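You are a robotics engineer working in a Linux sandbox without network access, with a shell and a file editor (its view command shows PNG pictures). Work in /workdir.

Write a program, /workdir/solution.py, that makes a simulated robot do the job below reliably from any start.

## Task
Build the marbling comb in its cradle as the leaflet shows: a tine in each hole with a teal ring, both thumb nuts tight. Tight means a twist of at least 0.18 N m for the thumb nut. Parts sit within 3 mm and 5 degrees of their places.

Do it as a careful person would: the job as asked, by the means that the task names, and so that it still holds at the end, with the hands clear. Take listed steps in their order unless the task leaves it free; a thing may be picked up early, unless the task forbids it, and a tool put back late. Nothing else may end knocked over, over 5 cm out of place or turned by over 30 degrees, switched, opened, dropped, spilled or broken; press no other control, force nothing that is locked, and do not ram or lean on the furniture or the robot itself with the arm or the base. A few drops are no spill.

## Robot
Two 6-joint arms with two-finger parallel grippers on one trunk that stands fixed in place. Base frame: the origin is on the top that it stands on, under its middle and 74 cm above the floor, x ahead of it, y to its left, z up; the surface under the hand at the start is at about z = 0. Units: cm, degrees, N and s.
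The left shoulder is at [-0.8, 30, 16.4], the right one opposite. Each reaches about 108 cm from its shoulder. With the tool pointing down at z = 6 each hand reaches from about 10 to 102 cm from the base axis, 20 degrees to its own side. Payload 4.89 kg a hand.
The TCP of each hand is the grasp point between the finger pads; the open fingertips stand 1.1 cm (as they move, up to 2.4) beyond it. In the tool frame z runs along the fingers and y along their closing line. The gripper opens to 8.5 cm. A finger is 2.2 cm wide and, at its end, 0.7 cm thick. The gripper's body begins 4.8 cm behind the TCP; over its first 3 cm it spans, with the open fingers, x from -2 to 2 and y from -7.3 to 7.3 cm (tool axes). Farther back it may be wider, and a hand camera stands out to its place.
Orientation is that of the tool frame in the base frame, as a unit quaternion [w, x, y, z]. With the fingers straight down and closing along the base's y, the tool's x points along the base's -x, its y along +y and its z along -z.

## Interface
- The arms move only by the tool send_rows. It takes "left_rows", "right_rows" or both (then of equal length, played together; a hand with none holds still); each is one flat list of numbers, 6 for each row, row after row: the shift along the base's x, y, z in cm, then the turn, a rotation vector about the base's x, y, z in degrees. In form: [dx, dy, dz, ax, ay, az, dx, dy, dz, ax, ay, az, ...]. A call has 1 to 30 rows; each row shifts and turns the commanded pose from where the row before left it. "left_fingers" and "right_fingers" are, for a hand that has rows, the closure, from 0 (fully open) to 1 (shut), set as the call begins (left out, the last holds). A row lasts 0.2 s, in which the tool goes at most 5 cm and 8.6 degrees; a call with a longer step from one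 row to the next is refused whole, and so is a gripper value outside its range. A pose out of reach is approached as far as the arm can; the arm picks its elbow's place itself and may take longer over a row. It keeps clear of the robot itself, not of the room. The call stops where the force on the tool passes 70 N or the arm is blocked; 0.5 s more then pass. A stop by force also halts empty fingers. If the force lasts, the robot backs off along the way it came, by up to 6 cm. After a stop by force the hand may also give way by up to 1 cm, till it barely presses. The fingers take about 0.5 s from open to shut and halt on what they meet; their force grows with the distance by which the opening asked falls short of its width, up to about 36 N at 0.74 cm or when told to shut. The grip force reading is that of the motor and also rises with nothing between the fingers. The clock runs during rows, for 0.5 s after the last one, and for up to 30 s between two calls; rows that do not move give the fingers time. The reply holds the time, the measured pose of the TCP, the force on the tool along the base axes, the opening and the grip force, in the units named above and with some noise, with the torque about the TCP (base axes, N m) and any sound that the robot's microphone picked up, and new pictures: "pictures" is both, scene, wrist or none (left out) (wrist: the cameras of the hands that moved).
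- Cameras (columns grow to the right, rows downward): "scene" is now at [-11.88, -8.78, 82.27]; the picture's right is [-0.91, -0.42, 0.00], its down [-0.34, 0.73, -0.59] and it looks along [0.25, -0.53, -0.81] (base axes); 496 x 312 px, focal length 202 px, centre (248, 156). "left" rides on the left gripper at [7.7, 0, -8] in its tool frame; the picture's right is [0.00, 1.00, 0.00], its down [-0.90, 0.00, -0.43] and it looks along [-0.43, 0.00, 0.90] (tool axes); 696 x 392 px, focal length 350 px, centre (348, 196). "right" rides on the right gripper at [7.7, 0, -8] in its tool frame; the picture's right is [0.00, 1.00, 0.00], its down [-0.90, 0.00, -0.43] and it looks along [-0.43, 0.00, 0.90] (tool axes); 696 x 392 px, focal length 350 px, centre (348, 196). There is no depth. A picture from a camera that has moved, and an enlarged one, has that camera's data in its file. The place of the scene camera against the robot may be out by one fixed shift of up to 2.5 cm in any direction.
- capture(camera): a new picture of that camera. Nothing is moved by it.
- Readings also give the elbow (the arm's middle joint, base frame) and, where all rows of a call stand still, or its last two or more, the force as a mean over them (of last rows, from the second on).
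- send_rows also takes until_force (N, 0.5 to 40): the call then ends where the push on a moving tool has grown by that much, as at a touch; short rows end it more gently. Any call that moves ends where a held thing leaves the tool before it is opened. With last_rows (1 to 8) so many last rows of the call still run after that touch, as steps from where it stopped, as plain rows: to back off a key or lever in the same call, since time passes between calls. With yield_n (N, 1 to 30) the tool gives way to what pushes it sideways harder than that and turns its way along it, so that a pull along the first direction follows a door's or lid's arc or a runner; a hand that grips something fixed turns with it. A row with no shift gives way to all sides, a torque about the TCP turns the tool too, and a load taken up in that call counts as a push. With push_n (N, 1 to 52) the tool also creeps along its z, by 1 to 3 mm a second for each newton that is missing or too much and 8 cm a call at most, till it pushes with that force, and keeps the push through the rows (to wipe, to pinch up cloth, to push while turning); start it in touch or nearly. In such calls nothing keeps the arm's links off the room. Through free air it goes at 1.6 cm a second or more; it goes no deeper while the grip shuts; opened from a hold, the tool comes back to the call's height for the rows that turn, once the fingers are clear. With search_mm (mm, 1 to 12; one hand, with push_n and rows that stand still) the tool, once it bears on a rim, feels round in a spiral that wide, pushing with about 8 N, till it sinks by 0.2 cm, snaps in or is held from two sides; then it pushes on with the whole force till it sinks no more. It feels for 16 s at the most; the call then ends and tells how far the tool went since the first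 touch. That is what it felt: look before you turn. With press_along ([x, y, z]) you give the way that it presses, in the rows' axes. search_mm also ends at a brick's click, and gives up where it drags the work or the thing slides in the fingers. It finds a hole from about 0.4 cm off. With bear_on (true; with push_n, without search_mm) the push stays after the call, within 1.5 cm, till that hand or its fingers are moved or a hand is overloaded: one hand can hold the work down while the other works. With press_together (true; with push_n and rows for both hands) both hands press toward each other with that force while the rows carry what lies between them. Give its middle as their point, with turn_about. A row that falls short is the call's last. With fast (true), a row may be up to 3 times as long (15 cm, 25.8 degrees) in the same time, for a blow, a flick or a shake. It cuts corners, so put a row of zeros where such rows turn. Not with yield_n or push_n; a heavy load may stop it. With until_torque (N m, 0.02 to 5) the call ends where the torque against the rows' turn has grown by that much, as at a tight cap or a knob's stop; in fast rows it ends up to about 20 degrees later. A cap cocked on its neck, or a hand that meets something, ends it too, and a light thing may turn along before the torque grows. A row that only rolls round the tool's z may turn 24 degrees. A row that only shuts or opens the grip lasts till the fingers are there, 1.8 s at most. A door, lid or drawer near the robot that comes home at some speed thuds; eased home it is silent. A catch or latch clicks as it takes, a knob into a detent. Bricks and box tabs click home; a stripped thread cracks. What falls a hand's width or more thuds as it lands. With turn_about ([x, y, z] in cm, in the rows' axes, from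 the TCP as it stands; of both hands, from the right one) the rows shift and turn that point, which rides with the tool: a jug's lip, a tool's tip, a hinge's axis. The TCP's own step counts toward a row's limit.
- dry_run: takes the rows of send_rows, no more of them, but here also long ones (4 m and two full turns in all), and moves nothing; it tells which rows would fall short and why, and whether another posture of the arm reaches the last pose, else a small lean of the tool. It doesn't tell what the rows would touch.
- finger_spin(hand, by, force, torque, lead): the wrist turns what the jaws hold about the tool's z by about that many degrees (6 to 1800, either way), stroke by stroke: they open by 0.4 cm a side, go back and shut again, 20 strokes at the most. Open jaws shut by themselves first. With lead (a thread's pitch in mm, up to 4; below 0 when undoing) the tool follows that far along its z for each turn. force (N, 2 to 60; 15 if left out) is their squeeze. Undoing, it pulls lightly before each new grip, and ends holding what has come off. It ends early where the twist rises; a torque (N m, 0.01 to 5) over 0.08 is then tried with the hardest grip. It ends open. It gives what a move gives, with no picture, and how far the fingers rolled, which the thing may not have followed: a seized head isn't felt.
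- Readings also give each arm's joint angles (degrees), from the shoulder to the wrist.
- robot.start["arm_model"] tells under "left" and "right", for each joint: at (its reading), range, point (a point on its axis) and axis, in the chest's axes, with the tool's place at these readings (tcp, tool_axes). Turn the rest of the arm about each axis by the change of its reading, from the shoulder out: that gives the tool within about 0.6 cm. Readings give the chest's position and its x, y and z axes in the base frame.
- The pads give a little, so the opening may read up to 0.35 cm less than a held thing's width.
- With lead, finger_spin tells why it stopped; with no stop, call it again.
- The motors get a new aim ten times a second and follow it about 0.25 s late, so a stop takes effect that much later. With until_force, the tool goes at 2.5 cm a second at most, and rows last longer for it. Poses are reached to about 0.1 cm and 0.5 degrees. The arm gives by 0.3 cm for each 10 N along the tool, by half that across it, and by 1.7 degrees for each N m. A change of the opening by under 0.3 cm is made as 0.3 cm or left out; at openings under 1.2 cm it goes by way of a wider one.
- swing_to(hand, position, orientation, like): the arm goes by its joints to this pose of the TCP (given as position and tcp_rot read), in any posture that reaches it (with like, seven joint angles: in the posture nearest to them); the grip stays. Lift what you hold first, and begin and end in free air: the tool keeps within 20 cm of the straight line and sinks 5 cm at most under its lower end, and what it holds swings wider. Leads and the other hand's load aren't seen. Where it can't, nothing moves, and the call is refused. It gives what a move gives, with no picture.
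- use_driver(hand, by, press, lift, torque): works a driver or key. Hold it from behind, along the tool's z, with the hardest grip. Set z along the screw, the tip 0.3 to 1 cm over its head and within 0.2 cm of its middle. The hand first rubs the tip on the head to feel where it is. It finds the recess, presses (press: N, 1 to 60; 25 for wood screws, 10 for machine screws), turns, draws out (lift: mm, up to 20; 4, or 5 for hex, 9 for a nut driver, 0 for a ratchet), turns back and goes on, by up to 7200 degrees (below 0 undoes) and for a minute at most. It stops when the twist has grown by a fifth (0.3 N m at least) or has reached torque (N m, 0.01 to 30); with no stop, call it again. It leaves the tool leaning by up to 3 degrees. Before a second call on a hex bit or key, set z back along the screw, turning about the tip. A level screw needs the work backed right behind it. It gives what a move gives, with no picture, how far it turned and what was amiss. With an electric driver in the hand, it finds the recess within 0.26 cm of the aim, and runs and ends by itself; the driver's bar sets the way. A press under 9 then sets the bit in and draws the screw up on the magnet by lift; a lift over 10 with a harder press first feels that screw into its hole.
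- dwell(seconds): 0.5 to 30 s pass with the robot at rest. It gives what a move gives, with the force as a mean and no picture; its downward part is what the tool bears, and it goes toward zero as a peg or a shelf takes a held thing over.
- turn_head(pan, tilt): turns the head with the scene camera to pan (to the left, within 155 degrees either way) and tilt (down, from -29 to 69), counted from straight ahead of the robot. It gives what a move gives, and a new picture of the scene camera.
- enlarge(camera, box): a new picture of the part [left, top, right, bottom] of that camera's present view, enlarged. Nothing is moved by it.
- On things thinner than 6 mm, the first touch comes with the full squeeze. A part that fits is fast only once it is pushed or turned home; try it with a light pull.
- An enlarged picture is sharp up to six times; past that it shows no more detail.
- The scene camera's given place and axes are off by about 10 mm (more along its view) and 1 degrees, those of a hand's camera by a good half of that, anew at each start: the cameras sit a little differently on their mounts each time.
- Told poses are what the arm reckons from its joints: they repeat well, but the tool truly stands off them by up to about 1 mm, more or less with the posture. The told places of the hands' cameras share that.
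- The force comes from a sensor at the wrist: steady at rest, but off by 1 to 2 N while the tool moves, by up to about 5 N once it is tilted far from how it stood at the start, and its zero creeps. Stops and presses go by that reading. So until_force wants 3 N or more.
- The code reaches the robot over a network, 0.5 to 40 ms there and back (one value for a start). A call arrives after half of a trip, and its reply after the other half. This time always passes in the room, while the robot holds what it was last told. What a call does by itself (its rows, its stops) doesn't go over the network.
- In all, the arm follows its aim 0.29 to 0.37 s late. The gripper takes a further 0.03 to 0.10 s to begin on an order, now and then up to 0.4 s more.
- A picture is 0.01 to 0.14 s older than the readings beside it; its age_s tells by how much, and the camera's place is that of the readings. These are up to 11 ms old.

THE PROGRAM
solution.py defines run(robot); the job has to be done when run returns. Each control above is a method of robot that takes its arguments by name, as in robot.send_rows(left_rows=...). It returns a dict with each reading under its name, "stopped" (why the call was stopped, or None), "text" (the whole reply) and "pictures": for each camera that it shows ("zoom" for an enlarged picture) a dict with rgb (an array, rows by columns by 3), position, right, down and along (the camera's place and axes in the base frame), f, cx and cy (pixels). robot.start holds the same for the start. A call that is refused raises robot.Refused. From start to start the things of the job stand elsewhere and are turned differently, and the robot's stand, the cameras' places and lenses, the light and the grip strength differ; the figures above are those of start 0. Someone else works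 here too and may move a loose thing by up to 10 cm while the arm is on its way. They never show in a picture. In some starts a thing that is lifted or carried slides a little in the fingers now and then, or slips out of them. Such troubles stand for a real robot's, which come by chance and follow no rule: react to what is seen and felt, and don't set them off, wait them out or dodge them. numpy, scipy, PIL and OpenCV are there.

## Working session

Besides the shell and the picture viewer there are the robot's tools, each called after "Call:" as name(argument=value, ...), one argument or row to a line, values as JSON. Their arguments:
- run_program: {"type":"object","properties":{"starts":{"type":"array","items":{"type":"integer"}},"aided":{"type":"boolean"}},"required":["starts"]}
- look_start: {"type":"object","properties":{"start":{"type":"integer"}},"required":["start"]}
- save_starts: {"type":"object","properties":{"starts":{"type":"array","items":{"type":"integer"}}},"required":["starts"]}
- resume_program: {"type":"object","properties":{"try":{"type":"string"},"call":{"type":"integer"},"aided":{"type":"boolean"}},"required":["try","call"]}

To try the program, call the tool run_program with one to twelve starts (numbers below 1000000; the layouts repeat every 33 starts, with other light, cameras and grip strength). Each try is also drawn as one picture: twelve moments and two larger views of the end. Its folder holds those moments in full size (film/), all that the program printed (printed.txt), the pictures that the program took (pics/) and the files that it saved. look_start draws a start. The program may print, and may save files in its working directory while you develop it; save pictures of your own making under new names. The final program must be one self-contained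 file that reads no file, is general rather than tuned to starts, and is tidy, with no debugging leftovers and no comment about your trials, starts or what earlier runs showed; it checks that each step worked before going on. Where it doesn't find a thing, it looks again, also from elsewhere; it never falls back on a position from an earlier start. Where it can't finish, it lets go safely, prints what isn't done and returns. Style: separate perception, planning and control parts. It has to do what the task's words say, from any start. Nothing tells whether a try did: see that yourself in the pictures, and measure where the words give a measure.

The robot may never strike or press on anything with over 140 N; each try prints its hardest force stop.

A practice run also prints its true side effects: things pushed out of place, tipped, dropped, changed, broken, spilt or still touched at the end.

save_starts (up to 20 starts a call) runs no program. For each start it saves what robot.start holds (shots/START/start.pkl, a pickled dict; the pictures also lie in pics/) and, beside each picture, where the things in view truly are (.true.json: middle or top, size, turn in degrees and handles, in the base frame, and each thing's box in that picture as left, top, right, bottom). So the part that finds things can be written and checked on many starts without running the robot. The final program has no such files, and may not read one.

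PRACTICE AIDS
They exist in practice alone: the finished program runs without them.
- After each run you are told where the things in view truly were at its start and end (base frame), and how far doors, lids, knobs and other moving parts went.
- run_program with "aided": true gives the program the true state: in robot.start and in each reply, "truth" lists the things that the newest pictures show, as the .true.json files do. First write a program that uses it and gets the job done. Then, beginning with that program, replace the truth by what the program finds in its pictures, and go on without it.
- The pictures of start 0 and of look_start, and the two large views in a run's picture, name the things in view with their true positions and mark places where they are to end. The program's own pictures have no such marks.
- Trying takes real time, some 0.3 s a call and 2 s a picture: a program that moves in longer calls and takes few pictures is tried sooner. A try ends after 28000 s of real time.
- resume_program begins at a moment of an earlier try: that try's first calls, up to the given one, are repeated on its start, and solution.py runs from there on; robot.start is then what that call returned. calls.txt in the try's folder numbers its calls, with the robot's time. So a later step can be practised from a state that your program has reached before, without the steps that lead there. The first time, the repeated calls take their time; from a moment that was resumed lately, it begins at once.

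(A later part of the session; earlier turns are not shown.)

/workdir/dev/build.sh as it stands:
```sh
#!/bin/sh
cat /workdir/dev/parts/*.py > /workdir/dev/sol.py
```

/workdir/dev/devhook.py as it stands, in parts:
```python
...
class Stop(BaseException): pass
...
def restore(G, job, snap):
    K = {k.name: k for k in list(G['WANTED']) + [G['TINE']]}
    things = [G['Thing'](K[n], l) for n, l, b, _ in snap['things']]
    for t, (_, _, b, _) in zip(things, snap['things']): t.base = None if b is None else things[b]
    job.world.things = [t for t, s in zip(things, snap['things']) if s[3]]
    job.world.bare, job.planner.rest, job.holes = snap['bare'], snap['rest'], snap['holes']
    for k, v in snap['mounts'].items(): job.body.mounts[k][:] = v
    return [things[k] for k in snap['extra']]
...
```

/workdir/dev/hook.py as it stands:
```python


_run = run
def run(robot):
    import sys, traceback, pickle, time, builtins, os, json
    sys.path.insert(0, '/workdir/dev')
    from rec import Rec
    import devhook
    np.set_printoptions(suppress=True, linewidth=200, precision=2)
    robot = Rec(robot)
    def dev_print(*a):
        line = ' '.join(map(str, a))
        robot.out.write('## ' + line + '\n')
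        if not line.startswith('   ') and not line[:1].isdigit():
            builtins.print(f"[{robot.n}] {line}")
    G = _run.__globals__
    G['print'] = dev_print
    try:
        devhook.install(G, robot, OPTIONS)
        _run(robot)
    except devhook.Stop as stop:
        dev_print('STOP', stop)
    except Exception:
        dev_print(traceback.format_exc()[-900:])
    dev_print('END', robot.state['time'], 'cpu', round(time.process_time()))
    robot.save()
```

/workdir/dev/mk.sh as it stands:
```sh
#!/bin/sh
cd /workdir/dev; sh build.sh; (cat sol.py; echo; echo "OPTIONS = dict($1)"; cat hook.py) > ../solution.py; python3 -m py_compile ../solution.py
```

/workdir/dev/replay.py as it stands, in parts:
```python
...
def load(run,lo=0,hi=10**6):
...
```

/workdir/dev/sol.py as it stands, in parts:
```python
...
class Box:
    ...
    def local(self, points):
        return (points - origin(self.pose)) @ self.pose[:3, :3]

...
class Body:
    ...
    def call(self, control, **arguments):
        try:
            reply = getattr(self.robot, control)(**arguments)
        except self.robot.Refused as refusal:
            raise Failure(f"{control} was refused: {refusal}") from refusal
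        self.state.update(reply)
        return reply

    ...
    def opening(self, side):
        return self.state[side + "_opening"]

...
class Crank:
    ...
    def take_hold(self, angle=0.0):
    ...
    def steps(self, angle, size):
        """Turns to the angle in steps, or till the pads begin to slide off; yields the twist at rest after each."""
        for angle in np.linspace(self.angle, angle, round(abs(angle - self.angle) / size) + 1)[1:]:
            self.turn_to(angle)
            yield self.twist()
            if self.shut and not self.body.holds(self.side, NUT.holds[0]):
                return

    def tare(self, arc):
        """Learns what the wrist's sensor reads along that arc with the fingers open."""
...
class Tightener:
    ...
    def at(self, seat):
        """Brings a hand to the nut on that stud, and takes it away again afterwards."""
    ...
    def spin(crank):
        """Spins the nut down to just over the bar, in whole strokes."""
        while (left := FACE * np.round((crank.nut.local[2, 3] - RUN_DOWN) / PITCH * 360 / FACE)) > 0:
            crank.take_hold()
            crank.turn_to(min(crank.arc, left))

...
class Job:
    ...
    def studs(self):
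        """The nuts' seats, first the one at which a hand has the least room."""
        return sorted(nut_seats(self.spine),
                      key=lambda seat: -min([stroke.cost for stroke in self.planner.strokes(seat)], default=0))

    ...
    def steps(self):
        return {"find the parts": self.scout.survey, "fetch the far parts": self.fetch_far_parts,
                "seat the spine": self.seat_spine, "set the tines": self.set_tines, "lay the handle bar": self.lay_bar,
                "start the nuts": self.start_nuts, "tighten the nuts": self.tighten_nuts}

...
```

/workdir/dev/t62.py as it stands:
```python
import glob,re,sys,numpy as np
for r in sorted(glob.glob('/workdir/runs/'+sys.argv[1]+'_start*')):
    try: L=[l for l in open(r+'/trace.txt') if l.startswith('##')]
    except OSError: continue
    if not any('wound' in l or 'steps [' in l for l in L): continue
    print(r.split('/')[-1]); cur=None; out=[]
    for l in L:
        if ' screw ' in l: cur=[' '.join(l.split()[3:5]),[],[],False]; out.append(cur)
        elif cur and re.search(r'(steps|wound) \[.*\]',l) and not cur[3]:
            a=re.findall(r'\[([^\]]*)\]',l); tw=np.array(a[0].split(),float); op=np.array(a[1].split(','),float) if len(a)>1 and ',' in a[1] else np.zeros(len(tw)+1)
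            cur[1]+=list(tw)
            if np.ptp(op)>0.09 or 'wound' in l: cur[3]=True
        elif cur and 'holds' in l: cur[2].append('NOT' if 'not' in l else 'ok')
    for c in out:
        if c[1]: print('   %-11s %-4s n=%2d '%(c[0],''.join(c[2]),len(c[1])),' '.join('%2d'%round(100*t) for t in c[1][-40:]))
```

```bash
cd /workdir/runs; for s in 452 424; do echo == $s; grep '^##' 056_start$s/trace.txt | awk '/ screw /{f=1} f' | cut -c1-200 | head -120; done
```

```text
== 452
## 474 screw right 180.0 2.0
##    nut 1.0 [ 0.02 -0.02  0.09  0.04 -0.01 -0.  ]
## 691 screw left 180.0 2.0
##    nut 1.0 [-0.01  0.15  0.05 -0.04 -0.02  0.  ]
##    idle [-0.05 -0.06 -0.05 -0.06 -0.06 -0.03 -0.08 -0.05 -0.04 -0.06 -0.05 -0.06]
##    steps [0.04 0.03 0.05 0.04 0.08 0.12] [2.53, 2.53, 2.53, 2.53, 2.53, 2.53, 2.53]
##    steps [0.16 0.18 0.23 0.22 0.18 0.14] [2.53, 2.53, 2.53, 2.53, 2.55, 2.6, 2.55]
##    steps [0.04 0.12 0.29 0.31 0.32 0.17] [2.55, 2.53, 2.39, 2.44, 2.48, 2.55, 2.6]
##    steps [ 0.17  0.05 -0.05  0.33  0.3   0.25] [2.6, 2.6, 2.53, 2.44, 2.44, 2.53, 2.55]
##    holds [ 0.    0.02  0.04  0.12 -0.13 -0.31]
##    steps [ 0.13  0.07 -0.1   0.36  0.28  0.23] [2.6, 2.6, 2.53, 2.44, 2.44, 2.53, 2.55]
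##    steps [ 0.2   0.13 -0.09  0.19  0.37  0.27] [2.55, 2.6, 2.55, 2.48, 2.39, 2.48, 2.55]
## 1009 screw right 180.0 2.0
##    nut 0.98 [ 0.02 -0.05  0.1   0.06 -0.01  0.  ]
##    idle [-0.03 -0.03 -0.03 -0.02 -0.05 -0.03 -0.02 -0.04 -0.03 -0.02 -0.04 -0.01]
##    steps [0.05 0.07 0.08 0.06 0.07 0.05] [2.39, 2.39, 2.39, 2.39, 2.39, 2.39, 2.39]
##    steps [0.05 0.08 0.07 0.06 0.08 0.08] [2.39, 2.39, 2.39, 2.39, 2.39, 2.39, 2.39]
##    steps [0.06 0.11 0.09 0.1  0.1  0.1 ] [2.39, 2.39, 2.39, 2.39, 2.39, 2.39, 2.39]
##    steps [0.08 0.1  0.1  0.08 0.09 0.12] [2.39, 2.39, 2.39, 2.39, 2.39, 2.39, 2.39]
##    steps [0.11 0.1  0.11 0.12 0.35 0.4 ] [2.44, 2.44, 2.44, 2.44, 2.44, 2.44, 2.53]
##    wound [0.32] [2.53, 2.55]
##    holds not [ 0.    0.03 -0.06 -0.07 -0.06 -0.09 -0.1  -0.07 -0.07 -0.07 -0.11]
##    steps [0.09 0.09 0.09 0.11 0.45 0.39] [2.39, 2.39, 2.39, 2.39, 2.39, 2.39, 2.53]
##    wound [0.29] [2.53, 2.55]
## 1148 screw left 180.0 2.0
##    nut 0.99 [-0.04  0.12  0.12 -0.09 -0.05  0.  ]
## 1181 screw right 180.0 2.0
##    nut 0.98 [-0.02  0.03  0.11  0.05 -0.    0.  ]
##    idle [-0.04 -0.02 -0.04 -0.03 -0.03 -0.03 -0.03 -0.04 -0.03 -0.01 -0.04 -0.02]
##    steps [ 0.31  0.18  0.07 -0.07  0.44  0.4 ] [2.53, 2.55, 2.6, 2.55, 2.48, 2.39, 2.53]
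##    wound [0.29] [2.53, 2.55]
##    holds not [ 0.    0.01 -0.14 -0.06 -0.07 -0.09 -0.08 -0.08 -0.09 -0.05 -0.1 ]
##    steps [0.11 0.13 0.09 0.1  0.44 0.38] [2.39, 2.39, 2.39, 2.39, 2.39, 2.39, 2.53]
##    wound [0.31] [2.53, 2.55]
## 1269 screw left 180.0 2.0
##    nut 0.98 [-0.01  0.19  0.06 -0.09 -0.04  0.  ]
## 1302 screw right 180.0 2.0
##    nut 0.99 [-0.04  0.02  0.09  0.05 -0.   -0.  ]
##    idle [-0.03 -0.05 -0.04 -0.04 -0.05 -0.03 -0.06 -0.04 -0.03 -0.03 -0.02 -0.02]
##    steps [ 0.31  0.2   0.09 -0.06  0.45  0.41] [2.53, 2.55, 2.6, 2.55, 2.48, 2.39, 2.53]
##    wound [0.29] [2.53, 2.55]
##    holds not [ 0.    0.03 -0.   -0.06 -0.05 -0.11 -0.06 -0.1  -0.05 -0.09 -0.07]
##    steps [0.07 0.1  0.11 0.1  0.5  0.39] [2.39, 2.39, 2.39, 2.39, 2.39, 2.39, 2.53]
##    wound [0.28] [2.53, 2.55]
## 1389 screw left 180.0 2.0
##    nut 0.97 [ 0.    0.14  0.06 -0.09 -0.04  0.  ]
##    idle [-0.07 -0.08 -0.08 -0.08 -0.05 -0.07 -0.11 -0.08 -0.09 -0.09 -0.08 -0.06]
##    steps [ 0.2   0.09 -0.08  0.33  0.33  0.31] [2.6, 2.6, 2.55, 2.48, 2.44, 2.53, 2.55]
##    steps [0.19 0.07 0.   0.29 0.22 0.3 ] [2.55, 2.6, 2.55, 2.48, 2.39, 2.53, 2.55]
##    holds [ 0.   -0.07  0.01  0.02 -0.26 -0.36]
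##    steps [ 0.2   0.07 -0.05  0.34  0.33  0.23] [2.6, 2.6, 2.55, 2.48, 2.44, 2.53, 2.55]
##    steps [ 0.2   0.12 -0.03  0.31  0.39  0.3 ] [2.55, 2.6, 2.55, 2.48, 2.39, 2.53, 2.55]
##    base 1.0 0.35 [ 0.06  0.02 -0.01  0.04 -0.03 -0.21]
##    seated 0.68 0.9 [ 0.   -0.07 -0.05  0.14  0.16  0.11] [-0.01 -0.06 -0.05  0.01 -0.08 -0.05]
##    base 1.0 0.35 [ 0.08 -0.01 -0.01  0.05 -0.05 -0.2 ]
##    seated 0.8 0.8 [ 0.03  0.01 -0.03 -0.03 -0.07  0.  ] [ 0.03  0.01 -0.03]
##    base 1.0 0.35 [ 0.03  0.05 -0.02  0.04 -0.01 -0.21]
##    seated 0.8 0.76 [-0.02 -0.01 -0.02 -0.05  0.03  0.  ] [-0.02 -0.01 -0.02]
## The comb is built and both nuts are tight.
## END 1489.3 cpu 63
== 424
## 682 screw left 180.0 2.0
##    nut 1.0 [ 0.06  0.04  0.07 -0.08 -0.04  0.  ]
## 889 screw left 45.0 8.0
##    nut 0.99 [ 0.06  0.05  0.07 -0.03  0.01  0.  ]
##    idle [0.2  0.18 0.17 0.13 0.15 0.1  0.13 0.13 0.15 0.17 0.22 0.22]
##    steps [ 0.05  0.05  0.06  0.07  0.01 -0.01] [2.41, 2.41, 2.41, 2.41, 2.41, 2.41, 2.41]
##    steps [0.03 0.09 0.01 0.16 0.15 0.21] [2.41, 2.41, 2.41, 2.41, 2.41, 2.41, 2.41]
##    wound [0.26 0.33 0.35 0.55] [2.45, 2.45, 2.45, 2.45, 2.45]
##    holds [ 0.   -0.17 -0.08  0.02 -0.09 -0.26]
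##    wound [0.19 0.1  0.23 0.52 0.41] [2.59, 2.56, 2.52, 2.41, 2.45, 2.48]
## 1303 screw left 180.0 2.0
##    nut 0.97 [ 0.1  -0.    0.08 -0.09 -0.03  0.  ]
##    idle [0.03 0.03 0.05 0.03 0.05 0.06 0.05 0.05 0.06 0.05 0.03 0.02]
##    steps [0.07 0.06 0.08 0.06 0.1  0.11] [2.56, 2.56, 2.56, 2.56, 2.56, 2.56, 2.56]
##    steps [0.1  0.05 0.1  0.07 0.1  0.08] [2.56, 2.56, 2.56, 2.56, 2.56, 2.56, 2.56]
##    steps [0.08 0.13 0.06 0.09 0.11 0.08] [2.56, 2.56, 2.56, 2.56, 2.56, 2.56, 2.56]
##    steps [0.1  0.09 0.09 0.1  0.13 0.12] [2.56, 2.56, 2.56, 2.56, 2.56, 2.56, 2.56]
##    steps [0.1  0.11 0.13 0.11 0.49 0.3 ] [2.56, 2.56, 2.56, 2.56, 2.56, 2.56, 2.59]
##    wound [0.19 0.04 0.34 0.61 0.46] [2.59, 2.56, 2.52, 2.41, 2.48, 2.56]
##    holds not [ 0.   -0.08 -0.11 -0.11 -0.07 -0.05 -0.05 -0.07 -0.05 -0.07 -0.06]
##    steps [0.09 0.12 0.13 0.11 0.11 0.12] [2.59, 2.59, 2.59, 2.59, 2.59, 2.59, 2.59]
##    wound [0.19 0.05 0.35 0.62 0.48] [2.59, 2.56, 2.48, 2.41, 2.48, 2.56]
## 1445 screw left 45.0 8.0
##    nut 0.95 [-0.04  0.07  0.09 -0.   -0.02  0.  ]
## 1470 screw left 180.0 2.0
##    nut 0.99 [ 0.01  0.07  0.05 -0.08 -0.   -0.  ]
##    idle [0.05 0.04 0.05 0.06 0.06 0.08 0.06 0.04 0.05 0.07 0.05 0.04]
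##    wound [0.16 0.02 0.33 0.61 0.49] [2.59, 2.56, 2.48, 2.41, 2.48, 2.56]
##    holds not [ 0.   -0.1  -0.05 -0.04 -0.05 -0.03 -0.06 -0.03 -0.06 -0.06 -0.12]
##    steps [0.1  0.09 0.13 0.09 0.12 0.11] [2.59, 2.59, 2.59, 2.59, 2.59, 2.59, 2.59]
##    wound [0.17 0.   0.32 0.6  0.52] [2.59, 2.56, 2.48, 2.41, 2.48, 2.56]
## 1546 screw left 45.0 8.0
##    nut 0.95 [-0.06  0.08  0.07 -0.   -0.01  0.  ]
## 1571 screw left 180.0 2.0
##    nut 0.99 [-0.02  0.09  0.06 -0.08 -0.   -0.  ]
##    idle [0.07 0.05 0.07 0.07 0.08 0.06 0.06 0.06 0.07 0.07 0.06 0.04]
##    wound [0.17 0.01 0.26 0.62 0.48] [2.59, 2.56, 2.48, 2.41, 2.48, 2.56]
##    holds not [ 0.   -0.07 -0.06 -0.08 -0.07 -0.06 -0.05 -0.07 -0.04 -0.13 -0.06]
##    steps [0.09 0.09 0.07 0.14 0.1  0.17] [2.59, 2.59, 2.59, 2.59, 2.59, 2.59, 2.59]
##    wound [0.17 0.01 0.29 0.61 0.49] [2.59, 2.56, 2.52, 2.41, 2.48, 2.56]
## 1648 screw left 45.0 8.0
##    nut 0.95 [-0.02  0.05  0.07  0.   -0.03  0.  ]
##    idle [0.23 0.2  0.18 0.15 0.15 0.11 0.14 0.17 0.23 0.21 0.19 0.23]
##    steps [ 0.06 -0.14  0.31  0.43  0.28  0.25] [2.59, 2.56, 2.48, 2.41, 2.48, 2.56, 2.59]
##    wound [ 0.25  0.07 -0.03  0.54  0.39  0.31] [2.59, 2.56, 2.52, 2.41, 2.45, 2.52, 2.56]
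##    holds [ 0.   -0.14 -0.05  0.07 -0.21 -0.39]
##    wound [ 0.23  0.06 -0.05  0.45  0.44  0.36] [2.59, 2.59, 2.52, 2.45, 2.45, 2.52, 2.56]
##    base 0.92 0.36 [-0.01 -0.04 -0.04 -0.01  0.01 -0.18]
##    seated 0.63 0.63 [ 0.03  0.04 -0.06 -0.28 -1.69  0.16] [ 0.    0.04 -0.11  0.05  0.04 -0.02]
##    base 0.92 0.36 [ 0.02 -0.05 -0.04  0.02  0.01 -0.19]
##    seated 0.8 0.81 [ 0.05 -0.01  0.07  0.02  0.16 -0.  ] [ 0.05 -0.01  0.07]
##    base 0.91 0.36 [-0.04 -0.04 -0.04 -0.07  0.02 -0.16]
##    seated 0.86 0.78 [-0.03 -0.04  0.    0.05 -0.11 -0.  ] [-0.03 -0.04  0.  ]
## The comb is built and both nuts are tight.
## END 1733.1 cpu 74
```

```bash
cd /workdir/runs; ls 056_start452 | head -30; cat 056_start452/printed.txt | head -30; cat /workdir/dev/devhook.py; ls | tail -20; ls /workdir/dev
```

```text
calls.txt
film
film.png
pics
printed.txt
snaps.pkl
solution.py
states.pkl
trace.txt
[243] Trying again, as the handle bar is not where it was.
[914] The comb is built and both nuts are tight.
[914] END 1489.3 cpu 63
"""Development only: snapshots of the job's state, cut-short runs, resuming."""
import pickle, numpy as np
class Stop(BaseException): pass
def dump(G, job, extra=()):
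    w = job.world; things = list(w.things) + [p for p in extra if p not in w.things]
    for t in list(things):
        if t.base is not None and t.base not in things: things.append(t.base)
    return dict(things=[(t.kind.name, t.local, things.index(t.base) if t.base else None, t in w.things) for t in things],
                extra=[things.index(p) for p in extra], bare=w.bare, mounts={k: v.copy() for k, v in job.body.mounts.items()},
                rest=job.planner.rest, holes=job.holes, state={k: v for k, v in job.body.state.items() if k not in ('pictures',)})
def restore(G, job, snap):
    K = {k.name: k for k in list(G['WANTED']) + [G['TINE']]}
    things = [G['Thing'](K[n], l) for n, l, b, _ in snap['things']]
    for t, (_, _, b, _) in zip(things, snap['things']): t.base = None if b is None else things[b]
    job.world.things = [t for t, s in zip(things, snap['things']) if s[3]]
    job.world.bare, job.planner.rest, job.holes = snap['bare'], snap['rest'], snap['holes']
    for k, v in snap['mounts'].items(): job.body.mounts[k][:] = v
    return [things[k] for k in snap['extra']]
def install(G, robot, opt):
    Job, Carrier, Scout = G['Job'], G['Carrier'], G['Scout']; box = {}; snaps = {}
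    def snap(tag, extra=()):
        snaps[(robot.n, tag)] = dump(G, box['job'], extra); pickle.dump(snaps, open('snaps.pkl', 'wb'))
    init = Job.__init__
    def job_init(self, r): init(self, r); box['job'] = self
    Job.__init__ = job_init
    def wrap(cls, name, before):
        f = getattr(cls, name)
        def g(self, *a, **k): before(self, *a, **k); return f(self, *a, **k)
        setattr(cls, name, g)
    wrap(Carrier, 'carry', lambda self, part, *a, **k: snap('carry', [part]))
    wrap(G['Tightener'], 'at', lambda self, *a: snap('screw'))
    wrap(Job, 'clear_hands', lambda self: snap('end'))
    def at_find(self, part, seats, near):
        snap('find', [part])
        if opt.get('stop_at_drop') and part not in self.world.things:
            poses = []; pts = np.array(near) * [1, 1, 0] + G['dots']([-10, 0, 10], [-10, 0, 10], 1)
            for _ in range(4):
                v = self.mover.look_at(pts, 32, unlike=poses); poses.append(self.body.pose(v.side))
            raise Stop('dropped ' + part.kind.name + ' near ' + str(np.round(near, 1)))
    wrap(Scout, 'find', at_find)
    if opt.get('no_screw'):
        def stop(self, *a): raise Stop('nuts placed')
        G['Tightener'].run_down = stop
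    if opt.get('extra'): exec(open(opt['extra']).read(), dict(G=G, robot=robot, opt=opt, box=box, snap=snap, Stop=Stop, restore=restore, np=np, pickle=pickle))
048_start409
049_start416
050_start418
051_start412
052_start416
053_start412
054_start412
055_start412
056_start420
056_start421
056_start422
056_start423
056_start424
056_start425
056_start426
056_start427
056_start428
056_start429
056_start443
056_start452
__pycache__
build.sh
capfit.py
capfit2.py
devhook.py
e1.py
e2.py
e3.py
e4.py
e5.py
e6.py
e60.py
e61.py
e62.py
e63.py
e64.py
e65.py
e66.py
e7.py
e70.py
e71.py
e72.py
e73.py
e74.py
ed.py
exp_nuts.py
exp_tw.py
final.py
hook.py
kin0.py
meas1.py
meas2.py
mk.sh
parts
parts_bak_036
parts_bak_037
parts_bak_039
parts_bak_042
parts_bak_043
pics.py
plib.py
probe_an.py
rec.py
replay.py
rows.pkl
scat.py
show.py
sol.py
t.py
t1.py
t10.py
t11.py
t12.py
t13.py
t14.py
t15.py
t16.py
t17.py
t18.py
t19.py
t2.py
t20.py
t21.py
t22.py
t3.py
t30.py
t31.py
t32.py
t33.py
t34.py
t35.py
t36.py
t37.py
t38.py
t39.py
t4.py
t40.py
t41.py
t42.py
t43.py
t44.py
t45.py
t46.py
t46.sh
t47.py
t5.py
t50.py
t51.py
t52.py
t53.py
t54.py
t55.py
t56.py
t57.py
t58.py
t59.py
t6.py
t60.py
t61.py
t62.py
t7.py
t8.py
t9.py
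t_kin.py
vis0.py
x_drop.py
x_resume.py
x_slip.py
xb.py
```

```bash
cd /workdir/dev; cat > x_nut.py <<'EOF'
# practice only: experiments on the nuts from a snapshot
import glob, builtins
J=G['Job']; now=robot.start['time']; best=None
for f in glob.glob('/workdir/runs/%s/snaps.pkl'%opt['runs']):
    for k,s in pickle.load(open(f,'rb')).items():
        d=abs(s['state']['time']-now)/10+sum(np.abs(np.subtract(s['state'][x+'_position'],robot.start.get(x+'_position',s['state'][x+'_position']))).sum() for x in('left','right'))
        if best is None or d<best[0]: best=(d,f,k,s)
say=builtins.print
say('resume',best[:3])
def my_steps(self):
    if not self.world.things:
        restore(G,self,best[3]); self.body.state=dict(best[3]['state'],**self.body.state)
    return {'exp': lambda: experiment(self)}
J.steps=my_steps
def experiment(job):
    body=job.body; studs=job.studs(); total=[0,0]
    say('holes',job.holes,'studs',[s.local[0,3] for s in studs])
    def truth(side):
        r=body.call("capture",camera=side)
        return ' '.join(f"{t['name'][-3:]}{np.round(t['centre'],2).tolist()}y{t['yaw']:.0f}t{t.get('tilt')}" for t in r.get("truth",[]) if t['name'] in('thumb nut','comb handle bar')).replace(', ',',')
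    for which,legs in opt['plan']:
        with job.tightener.at(studs[which]) as crank:
            job.tightener.spin(crank); arc=min(crank.arc,45.)
            crank.tare(arc); say('nut',which,crank.side,crank.arc,truth(crank.side))
            for leg in legs:
                if leg[0]=='on':   # limit, most strokes
                    tw=[0,0]; done=False
                    for _ in range(leg[2]):
                        crank.take_hold(); out=[]; op=[]
                        for t in crank.steps(arc,7.5):
                            tw.append(t); out.append(t); op.append(body.opening(crank.side)); total[which]+=7.5
                            if np.mean(tw[-3:])>=leg[1]: done=True; break
                        say('  on',total[which],' '.join('%2.0f'%(100*t) for t in out),'| o',round(np.ptp(op),2),truth(crank.side))
                        if done or np.ptp(op)>0.09: break
                if leg[0]=='off':  # strokes, stop at
                    for _ in range(leg[1]):
                        crank.take_hold(arc); out=[]; op=[]
                        for t in crank.steps(0,leg[3] if len(leg)>3 else 7.5):
                            out.append(t); op.append(body.opening(crank.side)); total[which]-=leg[3] if len(leg)>3 else 7.5
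                            if -np.mean(([0]+out)[-2:])>=leg[2]: break
                        say('  off',total[which],' '.join('%2.0f'%(100*t) for t in out),'| o',round(np.ptp(op),2),truth(crank.side))
    raise Stop('done')
EOF
sh mk.sh "extra='/workdir/dev/x_nut.py',runs='056_*',plan=[(1,[('on',.2,8),('off',1,9)]),(0,[('on',.12,8)]),(1,[('on',.2,4)]),(0,[('on',.25,6)]),(1,[('on',.35,4),('off',1,.2,4.5)]),(0,[('on',.35,4),('off',1,.2,4.5)])]"; grep -n "" /workdir/runs/056_start452/calls.txt | sed -n '430,438p' | cut -c1-150
```

```text
430:430 672.7 s send_rows
431:431 675.7 s send_rows
432:432 676.7 s send_rows
433:433 679.0 s send_rows
434:434 681.4 s send_rows
435:435 682.8 s dry_run
436:436 687.4 s send_rows
437:437 687.5 s dry_run
438:438 690.7 s send_rows
```

Call:
resume_program(
  try="056_start452",
  call=434,
  aided=true,
)

```text
start 452: the program ran to its end; ended at 1317 s after 387 calls; force stops 0; side effects: none; picture: runs/057_start452/film.png
truly, at the start (base frame, cm): comb spine middle [32.2, 29.7, 2.4], turned -39.0 degrees; comb tine middle [39.8, 47.7, 3.3], turned -121.0 degrees; comb tine middle [37.6, 44.3, 3.3], turned -121.0 degrees; comb tine middle [35.5, 41.0, 3.3], turned -121.0 degrees; comb handle bar middle [20.6, 9.8, 1.8], turned 16.0 degrees; thumb nut middle [55.8, 34.9, 0.7], turned -155.0 degrees; thumb nut middle [-5.5, 12.0, 0.7], turned -60.0 degrees; comb leaflet middle [40.9, 0.4, 13.3], turned -130.0 degrees; tine holder middle [37.6, 44.4, 1.4], turned -123.0 degrees; walnut bow tie middle [47.4, 58.0, 0.7], turned -41.0 degrees; walnut bow tie middle [51.3, 54.1, 0.7], turned -51.0 degrees; walnut bow tie middle [55.2, 50.2, 0.7], turned -42.0 degrees; short frame bar middle [58.1, 60.9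, 0.9], turned -48.0 degrees; walnut bow tie middle [59.0, 46.3, 0.7], turned -37.0 degrees; short frame bar middle [63.7, 66.6, 0.9], turned -42.0 degrees
truly, at the end (base frame, cm): comb spine middle [13.7, 20.1, 7.2], turned -135.0 degrees; comb tine middle [14.2, 21.9, 4.3], turned 60.0 degrees; comb tine middle [9.9, 17.6, 4.3], turned 2.0 degrees; comb tine middle [18.4, 26.1, 4.3], turned -166.0 degrees; comb handle bar middle [13.8, 20.1, 9.0], turned -135.0 degrees; thumb nut middle [6.4, 12.8, 9.1], turned 157.0 degrees; thumb nut middle [21.1, 27.5, 9.1], turned -2.0 degrees; tine holder middle [6.9, -8.9, 1.4], turned -157.0 degrees; comb leaflet middle [40.9, 0.4, 13.3], turned -130.0 degrees
0  2  2  1  1  1  3 | o 0.0 bar[13.8,20.2,9.0]y-135t0 nut[6.4,12.9,9.7]y128t0 nut[21.2,27.5,9.1]y-172t0
  on 135.0  2  2  3  3  3  3 | o 0.0 bar[13.8,20.1,9.0]y-135t0 nut[6.4,12.8,9.7]y128t0 nut[21.1,27.4,9.1]y143t0
  on 180.0  2  1  3  2  3  4 | o 0.0 bar[13.8,20.1,9.0]y-135t0 nut[6.4,12.8,9.7]y128t0 nut[21.1,27.4,9.1]y98t0
  on 225.0  3  2  3  5  4  5 | o 0.0 bar[13.8,20.2,9.1]y-135t1 nut[6.4,12.8,9.7]y128t0 nut[21.1,27.4,9.1]y53t0
  on 270.0  2  3  5  2  5  4 | o 0.0 bar[13.8,20.2,9.1]y-135t1 nut[6.4,12.8,9.7]y128t0 nut[21.1,27.4,9.1]y8t0
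  on 315.0  3  2  4  4  5  6 | o 0.0 bar[13.9,20.2,9.2]y-135t2 nut[6.4,12.8,9.7]y128t0 nut[21.2,27.5,9.0]y-37t0
  on 360.0  3  4  5  4  4  7 | o 0.0 bar[13.9,20.2,9.2]y-135t2 nut[6.4,12.8,9.7]y128t0 nut[21.2,27.5,9.0]y-82t0
  off 315.0  1 -2 -2 -2 -1 -5 | o 0.0 bar[13.9,20.2,9.2]y-135t3 nut[6.4,12.8,9.7]y128t0 nut[21.2,27.5,9.0]y-37t0
nut 0 left 180.0 bar[13.8,20.2,9.0]y-136t1 nut[6.4,12.9,9.1]y-65t0 nut[21.2,27.5,9.1]y-21t1
  on 45.0 -0 -2 -2 16  5  1 | o 0.0 bar[13.8,20.2,9.0]y-136t1 nut[6.4,12.9,9.1]y-111t0 nut[21.2,27.5,9.1]y-15t1
  on 90.0 11  5  5  3 13  6 | o 0.0 bar[13.8,20.2,9.0]y-135t1 nut[6.4,12.8,9.1]y-156t0 nut[21.2,27.5,9.1]y-10t1
  on 135.0 12  3 10  2  6 16 | o 0.05 bar[13.8,20.2,9.0]y-135t1 nut[6.4,12.8,9.1]y159t0 nut[21.2,27.5,9.1]y-6t0
  on 150.0 13 22 | o 0.0 bar[13.8,20.2,9.0]y-135t1 nut[6.4,12.9,9.1]y145t0 nut[21.2,27.5,9.1]y-6t0
nut 1 right 180.0 bar[13.8,20.2,9.0]y-135t1 nut[6.4,12.9,9.1]y145t0 nut[21.2,27.5,9.1]y-6t0
  on 337.5 -9 40 36 | o 0.14 bar[13.8,20.1,9.0]y-135t1 nut[6.4,12.8,9.1]y147t0 nut[21.2,27.5,9.1]y-6t0
nut 0 left 180.0 bar[13.8,20.1,9.0]y-135t1 nut[6.4,12.8,9.1]y148t0 nut[21.2,27.5,9.1]y-6t0
  on 187.5  4 15 23 30 29 | o 0.09 bar[13.8,20.1,9.0]y-135t0 nut[6.4,12.8,9.1]y128t0 nut[21.1,27.4,9.1]y-6t0
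nut 1 right 180.0 bar[13.8,20.1,9.0]y-135t1 nut[6.4,12.8,9.1]y128t0 nut[21.1,27.4,9.1]y-6t0
  on 367.5 -4 40 36 29 | o 0.16 bar[13.8,20.1,9.0]y-135t1 nut[6.4,12.8,9.1]y131t1 nut[21.2,27.4,9.1]y-6t1
  off 327.0 -22 -14 -12 -6 -5  6 -1 -36 -38 | o 0.21 bar[13.8,20.1,9.0]y-135t1 nut[6.4,12.7,9.1]y137t0 nut[21.1,27.5,9.1]y-2t0
nut 0 left 180.0 bar[13.8,20.1,9.0]y-135t1 nut[6.4,12.7,9.1]y138t0 nut[21.1,27.5,9.1]y-2t0
  on 232.5  4 -5 12 22 28 21 | o 0.16 bar[13.8,20.1,9.0]y-135t1 nut[6.4,12.8,9.1]y128t0 nut[21.1,27.4,9.1]y-3t0
  off 187.5 -0  6 15 -5 -11 -3 -2 -7 -8  2 | o 0.16 bar[13.8,20.1,9.0]y-135t1 nut[6.4,12.8,9.1]y157t0 nut[21.1,27.5,9.1]y-2t0
[387] STOP done
[387] END 1317.4 cpu 7
```

```bash
cd /workdir/runs; head -12 057_start452/printed.txt | cut -c1-220; f=$(ls /workdir/shots/*/pics/*right*.true.json | head -1); python3 - <<EOF
import json
d=json.load(open("$f"))
for t in (d if isinstance(d,list) else d.get('things',d)): 
    if 'nut' in t['name'] or 'bar' in t['name']: print(t)
EOF
ls 057_start452 057_start452/pics | head -20; sed -n 140,250p /workdir/dev/parts/30_parts.py
```

```text
resume (np.float64(0.10000000000000142), '/workdir/runs/056_start452/snaps.pkl', (434, 'screw'))
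holes [(np.float64(-7.5), -0.9), (np.float64(-4.5), 0.9), (np.float64(-1.5), -0.9), (np.float64(1.5), 0.9), (np.float64(4.5), -0.9), (np.float64(7.5), 0.9)] studs [np.float64(-10.4), np.float64(10.4)]
nut 1 right 180.0 bar[13.8,20.1,9.0]y-135t0 nut[6.4,12.8,9.7]y128t0 nut[21.2,27.5,9.1]y-82t0
  on 45.0  1  2  2  1  4  3 | o 0.0 bar[13.8,20.1,9.0]y-135t0 nut[6.4,12.8,9.7]y128t0 nut[21.2,27.5,9.1]y-127t0
  on 90.0  2  2  1  1  1  3 | o 0.0 bar[13.8,20.2,9.0]y-135t0 nut[6.4,12.9,9.7]y128t0 nut[21.2,27.5,9.1]y-172t0
  on 135.0  2  2  3  3  3  3 | o 0.0 bar[13.8,20.1,9.0]y-135t0 nut[6.4,12.8,9.7]y128t0 nut[21.1,27.4,9.1]y143t0
  on 180.0  2  1  3  2  3  4 | o 0.0 bar[13.8,20.1,9.0]y-135t0 nut[6.4,12.8,9.7]y128t0 nut[21.1,27.4,9.1]y98t0
  on 225.0  3  2  3  5  4  5 | o 0.0 bar[13.8,20.2,9.1]y-135t1 nut[6.4,12.8,9.7]y128t0 nut[21.1,27.4,9.1]y53t0
  on 270.0  2  3  5  2  5  4 | o 0.0 bar[13.8,20.2,9.1]y-135t1 nut[6.4,12.8,9.7]y128t0 nut[21.1,27.4,9.1]y8t0
  on 315.0  3  2  4  4  5  6 | o 0.0 bar[13.9,20.2,9.2]y-135t2 nut[6.4,12.8,9.7]y128t0 nut[21.2,27.5,9.0]y-37t0
  on 360.0  3  4  5  4  4  7 | o 0.0 bar[13.9,20.2,9.2]y-135t2 nut[6.4,12.8,9.7]y128t0 nut[21.2,27.5,9.0]y-82t0
  off 315.0  1 -2 -2 -2 -1 -5 | o 0.0 bar[13.9,20.2,9.2]y-135t3 nut[6.4,12.8,9.7]y128t0 nut[21.2,27.5,9.0]y-37t0
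{'name': 'comb handle bar', 'centre': [21.6, -65.6, 1.8], 'size': [24.0, 4.0, 3.6], 'yaw': -2.0, 'tilt': 0, 'foot_top_z': [0.0, 3.6], 'box': [150, 0, 212, 89]}
{'name': 'thumb nut', 'centre': [35.7, -46.0, 0.7], 'size': [2.6, 2.6, 1.4], 'yaw': -63.0, 'tilt': 0, 'foot_top_z': [0.0, 1.4], 'box': [375, 96, 402, 123]}
057_start452:
calls.txt
film
film.png
pics
printed.txt
snaps.pkl
solution.py
states.pkl
trace.txt

057_start452/pics:
486_right.json
486_right.png
487_zoom.json
487_zoom.png
503_right.json
503_right.png
512_right.json
512_right.png
    solids=[Solid("warm", oblong(24, 4, 0), oblong(24, 4, SPINE_TOP))]
    + [Solid("dark", circle(0.22, SPINE_TOP, x, y), telling=False) for x, y in HOLES]
    + [Solid("cool", circle(0.74, SPINE_TOP, x, y), telling=False) for x, y in HOLES]
    + [Solid("cool", circle(0.3, SPINE_TOP, x), circle(0.3, STUD_TOP - 0.15, x), circle(0.18, STUD_TOP, x),
             telling=False) for x in STUDS],
    boxes=[Box.standing(24, 4, 0, SPINE_TOP)] + [Box.standing(0.6, 0.6, SPINE_TOP, STUD_TOP, x) for x in STUDS],
    marks=[Marks("wood", dots(*PLANK_DOTS, SPINE_TOP), 1.0), Marks("wood", rim(26.4, 6.4, 0.7, 3), -1.0),
           Marks("teal", vec(*np.transpose(HOLES), SPINE_TOP), 1.0)],
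    holds=(Hold(4.0, 5.6, 0.25, (0, -2.5, 2.5)),
           Hold(SPINE_TOP, 3.2, 2.3, (0, -3, 3, -6, 6), STEEP, on_edge(SPINE_TOP)),
           Hold(0.6, 2.4, SPINE_TOP + 0.4, (0,), STEEP, turn(z=90) @ shift(x=STUD_X))),
    rods=Capsules.of(plank_rods(SPINE_TOP / 2) + [((x, 0, SPINE_TOP), (x, 0, STUD_TOP - 0.3), 0.4) for x in STUDS]),
    touch=12.0, tumbles=PLANK_TUMBLES, tilts=(0, 90, 118.6), halfway=TIPPED)

BAR = Kind(
    "handle bar", 12.0, 180,
    solids=[Solid("warm", oblong(24, 4, 0), oblong(24, 4, BAR_TOP)),
            Solid("any", oblong(10.8, 2.2, BAR_TOP), oblong(10.8, 2.2, 3.3), oblong(10.2, 1.6, 3.6),
                  telling=False, from_tilt=40)]
    + [Solid("dark", circle(0.36, BAR_TOP, x), telling=False) for x in STUDS],
    boxes=[Box.standing(24, 4, 0, BAR_TOP), Box.standing(10.8, 2.2, BAR_TOP, 3.6)],
    marks=[Marks("walnut", dots(*PLANK_DOTS, BAR_TOP), 1.0), Marks("walnut", rim(26.4, 6.4, 0.6, 3), -1.0)],
    holds=(Hold(2.2, 4.2, BAR_TOP + 0.4, (0, -2, 2, -3.6, 3.6)), Hold(3.6, 5.2, 2.0, (0, -3, 3), STEEP, on_edge(3.6))),
    rods=Capsules.of(plank_rods(BAR_TOP / 2) + [((-4.4, 0, 2.5), (4.4, 0, 2.5), 1.2)]),
    touch=8.0, tumbles=PLANK_TUMBLES, tilts=(0, 90, 110.5), halfway=TIPPED)

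NUT = Kind(
    "thumb nut", 1.3, 0,
    solids=[Solid("warm", circle(1.21, 0.35), circle(1.3, 0.45), circle(1.3, NUT_TOP - 0.1), circle(1.21, NUT_TOP)),
            Solid("dark", circle(0.34, NUT_TOP)), Solid("dark", circle(0.34, 0)),
            Solid("any", circle(0.65, 0), circle(0.65, 0.2), telling=False)],
    boxes=[Box.standing(2.5, 2.5, 0, NUT_TOP)],
    marks=[Marks("brass", circle(0.8, 1.0, count=8), 1.0), Marks("brass", circle(2.4, 0.7, count=10), -1.0)],
    holds=(Hold(2.6, 3.8, 0.25, (0,)), Hold(2.6, 3.8, 0.22, (0,), SLANTING, UPSIDE_DOWN),
           Hold(2.6, 3.8, 0.4, (0, -0.45, 0.45), SLANTING, ON_RIM)),
    rods=Capsules.of([((0, 0, 0.7), (0, 0, 0.7), 1.4)]), touch=6.0,
    tumbles=np.concatenate([turn(y=[0, 180])]
                           + [turn(z=np.arange(0, 360, 45)) @ turn(y=tilt) for tilt in (45, 90, 135)]),
    tilts=(0, 90, 180), halfway=turn(z=np.arange(0, 360, 30)) @ ON_RIM)

TINE = Kind(
    "tine", 2.9, 0,
    solids=[Solid("any", circle(0.6, SHANK), circle(0.6, TINE_TOP - 0.1), circle(0.5, TINE_TOP)),
            Solid("any", circle(0.08, 0), circle(0.2, 0.5), circle(0.2, SHANK)),
            Solid("any", circle(0.51, TINE_TOP), telling=False)],
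    boxes=[Box.standing(1.15, 1.15, SHANK, TINE_TOP), Box.standing(0.4, 0.4, 0, SHANK)],
    marks=[Marks("gleam", dots([0, -0.3, 0.4], [0, -0.25, 0.25], 1.2), 0.5),
           Marks("wire", np.linspace((1.0, 0, 0.55), (4.8, 0, 0.15), 9), 0.5),
           Marks("wire", np.concatenate([dots([1.5, 2.5, 3.5, 4.5], [-0.8, 0.8], 0.2),
                                         dots([6.0, 6.7], [0], 0.1)]), -0.5),
           Marks("gleam", circle(1.25, 0.6, count=10)[1:], -0.5)],
    rest=LYING,
    holds=(Hold(1.2, 2.4, SHANK - 0.1, (0,)), Hold(1.2, 2.2, 0.25, (0, -0.6, 0.6), STEEP, LYING),
           Hold(0.4, 1.35, 0.19, (2.0, 2.8, 3.5, 4.2), STEEP, LYING, (0, -0.22, 0.22)),
           Hold(0.4, 2.4, 3.3, (0,), STEEP, ON_HEAD)),
    rods=Capsules.of([((0, 0, 0.3), (0, 0, HEAD), 0.4)]), touch=4.0, tilts=(90 - LYING_TILT, 180),
    halfway=shift(z=[0.55]) @ turn(y=-120) @ shift(z=-TINE_TOP))

HOLDER = Kind(
    "tine holder", 5.8, 180,
    solids=[Solid("warm", oblong(11.6, 5.4, 0), oblong(11.6, 5.4, HOLDER_TOP))],
    boxes=[Box.standing(11.6, 5.4, 0, HOLDER_TOP)],
    marks=[Marks("wood", dots([-2, 2, -5, 5], [0, -1.9, 1.9], HOLDER_TOP), 1.0),
           Marks("wood", rim(14.6, 8.4, 1.4, 2.5), -1.0)],
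    rods=Capsules.of([((-4.4, y, 1.4), (4.4, y, 1.4), 1.4) for y in (-1.3, 1.3)]))

GUIDES = [guide for s in (-1, 1) for guide in (
    (0.8, 5.8, s * 12.45, 0), (2.8, 0.8, s * 10.6, -2.45), (2.8, 0.8, s * 10.6, 2.45))]
CRADLE = Kind(
    "cradle", 14.5, 180,
    solids=[Solid("dark", oblong(28.95, 8, 0), oblong(28.95, 8, 0.95))]
    + [Solid("cool", oblong(length, width, SEAT_HEIGHT, x, y), oblong(length, width, SEAT_HEIGHT + 0.55, x, y),
             oblong(length - 0.5, width - 0.5, SEAT_HEIGHT + GUIDE_HEIGHT, x, y)) for length, width, x, y in GUIDES]
    + [Solid("light", circle(0.36, 1.0, x, y), telling=False) for x in (-13.72, 13.72) for y in (-3, 3)],
    boxes=[Box.standing(29, 8, 0, 1.0)] + [Box.standing(3.6, 5.8, 1.0, SEAT_HEIGHT, x) for x in (-11.05, 11.05)]
    + [Box.standing(length, width, SEAT_HEIGHT, SEAT_HEIGHT + GUIDE_HEIGHT, x, y) for length, width, x, y in GUIDES],
    marks=[Marks("slate", dots([0, -4, 4, -8, 8, -13, 13], [0, -3, 3], 1.0), 1.0),
           Marks("slate", rim(32, 11, 0.4, 4), -1.0),
           Marks("blue", np.concatenate([dots([-12.45, 12.45], [-2, 0, 2], 5.4),
                                         dots([-11.2, -10, 10, 11.2], [-2.45, 2.45], 5.4)]), 1.0)])


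def on_board(*points):
    """Points of the leaflet's page, from the middle of its foot."""
    return carry(BOARD, vec(*np.transpose(points), 0))


BOARD = shift(y=-9.9) @ turn(x=60)
LEAFLET = Kind(
    "leaflet", 21.0, 360,
    solids=[Solid("paper", on_board((-21, 0.7), (21, 0.7), (21, 30.7), (-21, 30.7)), telling=False),
            Solid("dark", on_board((5.8, 5.1), (19.6, 5.1), (19.6, 8.9), (5.8, 8.9))),
            Solid("dark", on_board((-9.4, 7), (2.8, 4), (4.3, 6.3), (3, 8.9), (-0.1, 10.2), (-4.8, 11.1), (-8, 10.6))),
            Solid("dark", on_board((-19.6, 20.6), (-11.5, 18.7), (-10.6, 20.3), (-11.4, 21.4), (-19, 22.8)),
                  telling=False)],
    boxes=[Box.standing(42, 30.7, -4, 0, y=15.35).moved(BOARD), Box.standing(42, 10.6, 0, 15, y=4.4)],
    marks=[Marks("ink", on_board((10, 7), (15, 7), (6.8, 7), (18.6, 7), (12.5, 5.9), (12.5, 8.1), (-7.5, 7.4),
                                 (-4, 6.7), (1.5, 5.4), (-2.5, 9.5), (-18.3, 21.2), (-15, 20.4), (-12, 20)), 1.0),
           Marks("ink", on_board((8, 3), (13, 3), (18, 3), (8, 11), (13, 11), (18, 11), (-7, 4), (-2, 3), (2, 12),
                                 (-5, 13), (-11, 8), (-17, 17), (-12, 16.5), (-14, 24), (3, 16), (12, 16)), -1.0)],
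    chance=0.6)


@dataclass(eq=False)
class Thing:
    """Something on the table; it moves along with the thing that it sits in."""

    kind: Kind
    local: np.ndarray
    base: "Thing" = None
```

```bash
cd /workdir/dev; python3 - <<'EOF'
import pickle,glob
for r in sorted(glob.glob('/workdir/runs/056_*')):
    s=pickle.load(open(r+'/snaps.pkl','rb'))
    k=[k for k in s if k[1]=='screw']
    print(r[-3:],[x[0] for x in k],[(float(a),float(b)) for a,b in s[k[0]]['holes']])
EOF
python3 t62.py '04[2-7]' | cut -c1-170; python3 t62.py '03*' | cut -c1-170
```

```text
420 [642, 711, 1022] [(-7.5, -0.9), (-4.5, 0.9), (-1.5, -0.9), (1.5, 0.9), (4.5, -0.9), (7.5, 0.9)]
421 [806, 876, 1146] [(-7.5, -0.9), (-4.5, 0.9), (-1.5, -0.9), (1.5, 0.9), (4.5, -0.9), (7.5, 0.9)]
422 [509, 580, 874] [(-7.5, -0.9), (-4.5, 0.9), (-1.5, -0.9), (1.5, 0.9), (4.5, -0.9), (7.5, 0.9)]
423 [467, 537, 831] [(-7.5, -0.9), (-4.5, 0.9), (-1.5, -0.9), (1.5, 0.9), (4.5, -0.9), (7.5, 0.9)]
424 [522, 591, 840, 945, 960, 1018, 1033, 1091] [(-7.5, -0.9), (-4.5, 0.9), (-1.5, -0.9), (1.5, 0.9), (4.5, -0.9), (7.5, 0.9)]
425 [505, 577, 854, 970, 985, 1062] [(-7.5, -0.9), (-4.5, 0.9), (-1.5, -0.9), (1.5, 0.9), (4.5, -0.9), (7.5, 0.9)]
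426 [473, 543, 805] [(-7.5, -0.9), (-4.5, 0.9), (-1.5, -0.9), (1.5, 0.9), (4.5, -0.9), (7.5, 0.9)]
427 [546, 617, 889] [(-7.5, -0.9), (-4.5, 0.9), (-1.5, -0.9), (1.5, 0.9), (4.5, -0.9), (7.5, 0.9)]
428 [907, 980, 1259] [(-7.5, -0.9), (-4.5, 0.9), (-1.5, -0.9), (1.5, 0.9), (4.5, -0.9), (7.5, 0.9)]
429 [658, 727, 1059] [(-7.5, -0.9), (-4.5, 0.9), (-1.5, -0.9), (1.5, 0.9), (4.5, -0.9), (7.5, 0.9)]
443 [577, 647, 937] [(-7.5, -0.9), (-4.5, 0.9), (-1.5, -0.9), (1.5, 0.9), (4.5, -0.9), (7.5, 0.9)]
452 [361, 434, 583, 680, 697, 759, 776, 837] [(-7.5, -0.9), (-4.5, 0.9), (-1.5, -0.9), (1.5, 0.9), (4.5, -0.9), (7.5, 0.9)]
044_start344
   right 45.0  ok   n=36   2  8  7  4 11 11  4  4  4  4  5  6  4 10  7  2 10  7  6  8  9  8 16 17 16 12 25 25 25 23  7 13 27  9  0 16
   left 135.0  ok   n= 6  17 26 21 19 21 21
030_start0
   left 210.0       n=162  36  0 -9  8 28  0 -8  4 26  0 -13  2 28  0 -2 -1 25 25 22 37  0  6 -2 -13 25 33  0  9  2 -8 24 33  0  8  3 -11 16 24 25 38
   right 37.5       n=122  11 17 17 18 11 10 -2 13  4 -2  0 25 18 21 17 22 14 13 20 10  5 18 17 18  5 10  0 10  9  8 11 21  7 22 17 11 10 20  0 53
   left 210.0       n= 4   0 -11 21 38
030_start2
   left 210.0       n=235  -7 -25 13 32  0 14 20 12 11  3 -8 -14 20 32  0 27  0 24 25 20 16 11  0 -6 -13 28  0 28  0 28  0 36  0 38  0 35  0 35  0 33
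   left 210.0       n=16   0 30 31 28 29 23 21 17 11  5 -1 -16 12 40  0 35
   left 45.0        n=100   0 11 10  6 19 15 11 16  9 16 12 13 17 15 15 13  9  8  0 17 17 14 18 22 20 23 18 15 22 25 25 18 15 20 21 23 26 17 16 59
   left 210.0       n= 2   0 47
030_start23
   right 210.0      n=124  15 19 26 21 21 19 26 23 23 20 24 28 26 27 28 32 32 32 40  0 21 25 24 23 19 18 15 13  6 -4 -7 24 26 25 25 34  0 35  0 42
   left 210.0       n=138  23 18 33 19 23 17 28 11 25 35 29 41  0 29 16 24 22 26 21 17 25 11 28 13 21 17 18  9 19 18 24  8 15 14 10  5 -10 -9 17 45
   right 210.0      n= 2   0 45
030_start4
   left 210.0       n=146   0 -1 25 39  0 -8 13 29  0 -9 19 16 27  0 -4 16 27  0 -6 15 25 22 33  0  2 -4 23 25 34  0  9  5  7 33  0 10  1  0 25 37
   right 60.0       n=103  10  9 18  7  0 13  6 10  9  0 -3  6  8  6  2  8  8  5 11 12  7  1  8 11  3  5  0  0 13  6 -4 11  8  3  8 17 10 27 33 48
   left 210.0       n= 6   0 -7 -10 -4 30 44
030_start5
   left 210.0       n=164  -2 -7 27  0 -1 -5 23 28  0  1 -8 23 26  0  0 -8 16 29  0 -1 -13 14 24 28  0  2 -4  5 28  0  2 -3  3 28  0  2 -3 -8 24 30
   left 210.0       n= 7   0 10  7  4 -3 -7 30
   left 45.0        n=307  -9 -7 17 20 15 24 22  0 24 19 20 14 15 13 14 12 10  2 -3 -4  2 27 23 28 20  0 20 21 14 17 16 12  6  8  1 -4 -7  2 25 29
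   left 210.0       n= 7   0 11  4  4 -5  4 35
030_start9
   left 210.0       n=152  12 13 13 11 15 14 14 13 17 18 19 20 20 25  0 23 25 24 23 24 26 28 30 28 24 24 25 26 25 29 30 29 34 33 36 22 32 33 34 36
   left 45.0        n=29   0 20 11 18 20 20 23 21 13 16 17 15 13 10 11 10  2 -10  0 12  7 11 16 12 15 16 19 18 42
   left 210.0       n= 7   0 22 30 30 33 33 37
036_start109
   left 45.0   ok   n=31   1  2  3 -2 10  5  5  6  2  6  5  9  3  0 10  6 10 10  9  5  3 15 18 16 13 21 27 24 28 46 36
   left 180.0  ok   n= 6  11 -6 21 23 24 32
036_start111
   left 45.0   ok   n=36   2  0  1  3  2 -1  4  0  6  6  2  4 -2  0 -1  3  0  1  5  1  7  3  7  8 11  9 14 27 19 28 29 25 22 19  5 -9
   left 180.0  ok   n= 6  24 27 32 23 23 17
```

```bash
cd /workdir/dev; sh mk.sh "extra='/workdir/dev/x_nut.py',runs='056_*',plan=[(0,[('on',.085,8)]),(1,[('on',.3,10),('off',1,.2,3)]),(0,[('off',1,.2,3),('on',.35,4),('off',1,.2,3)])]"
```

```text
(no output)
```

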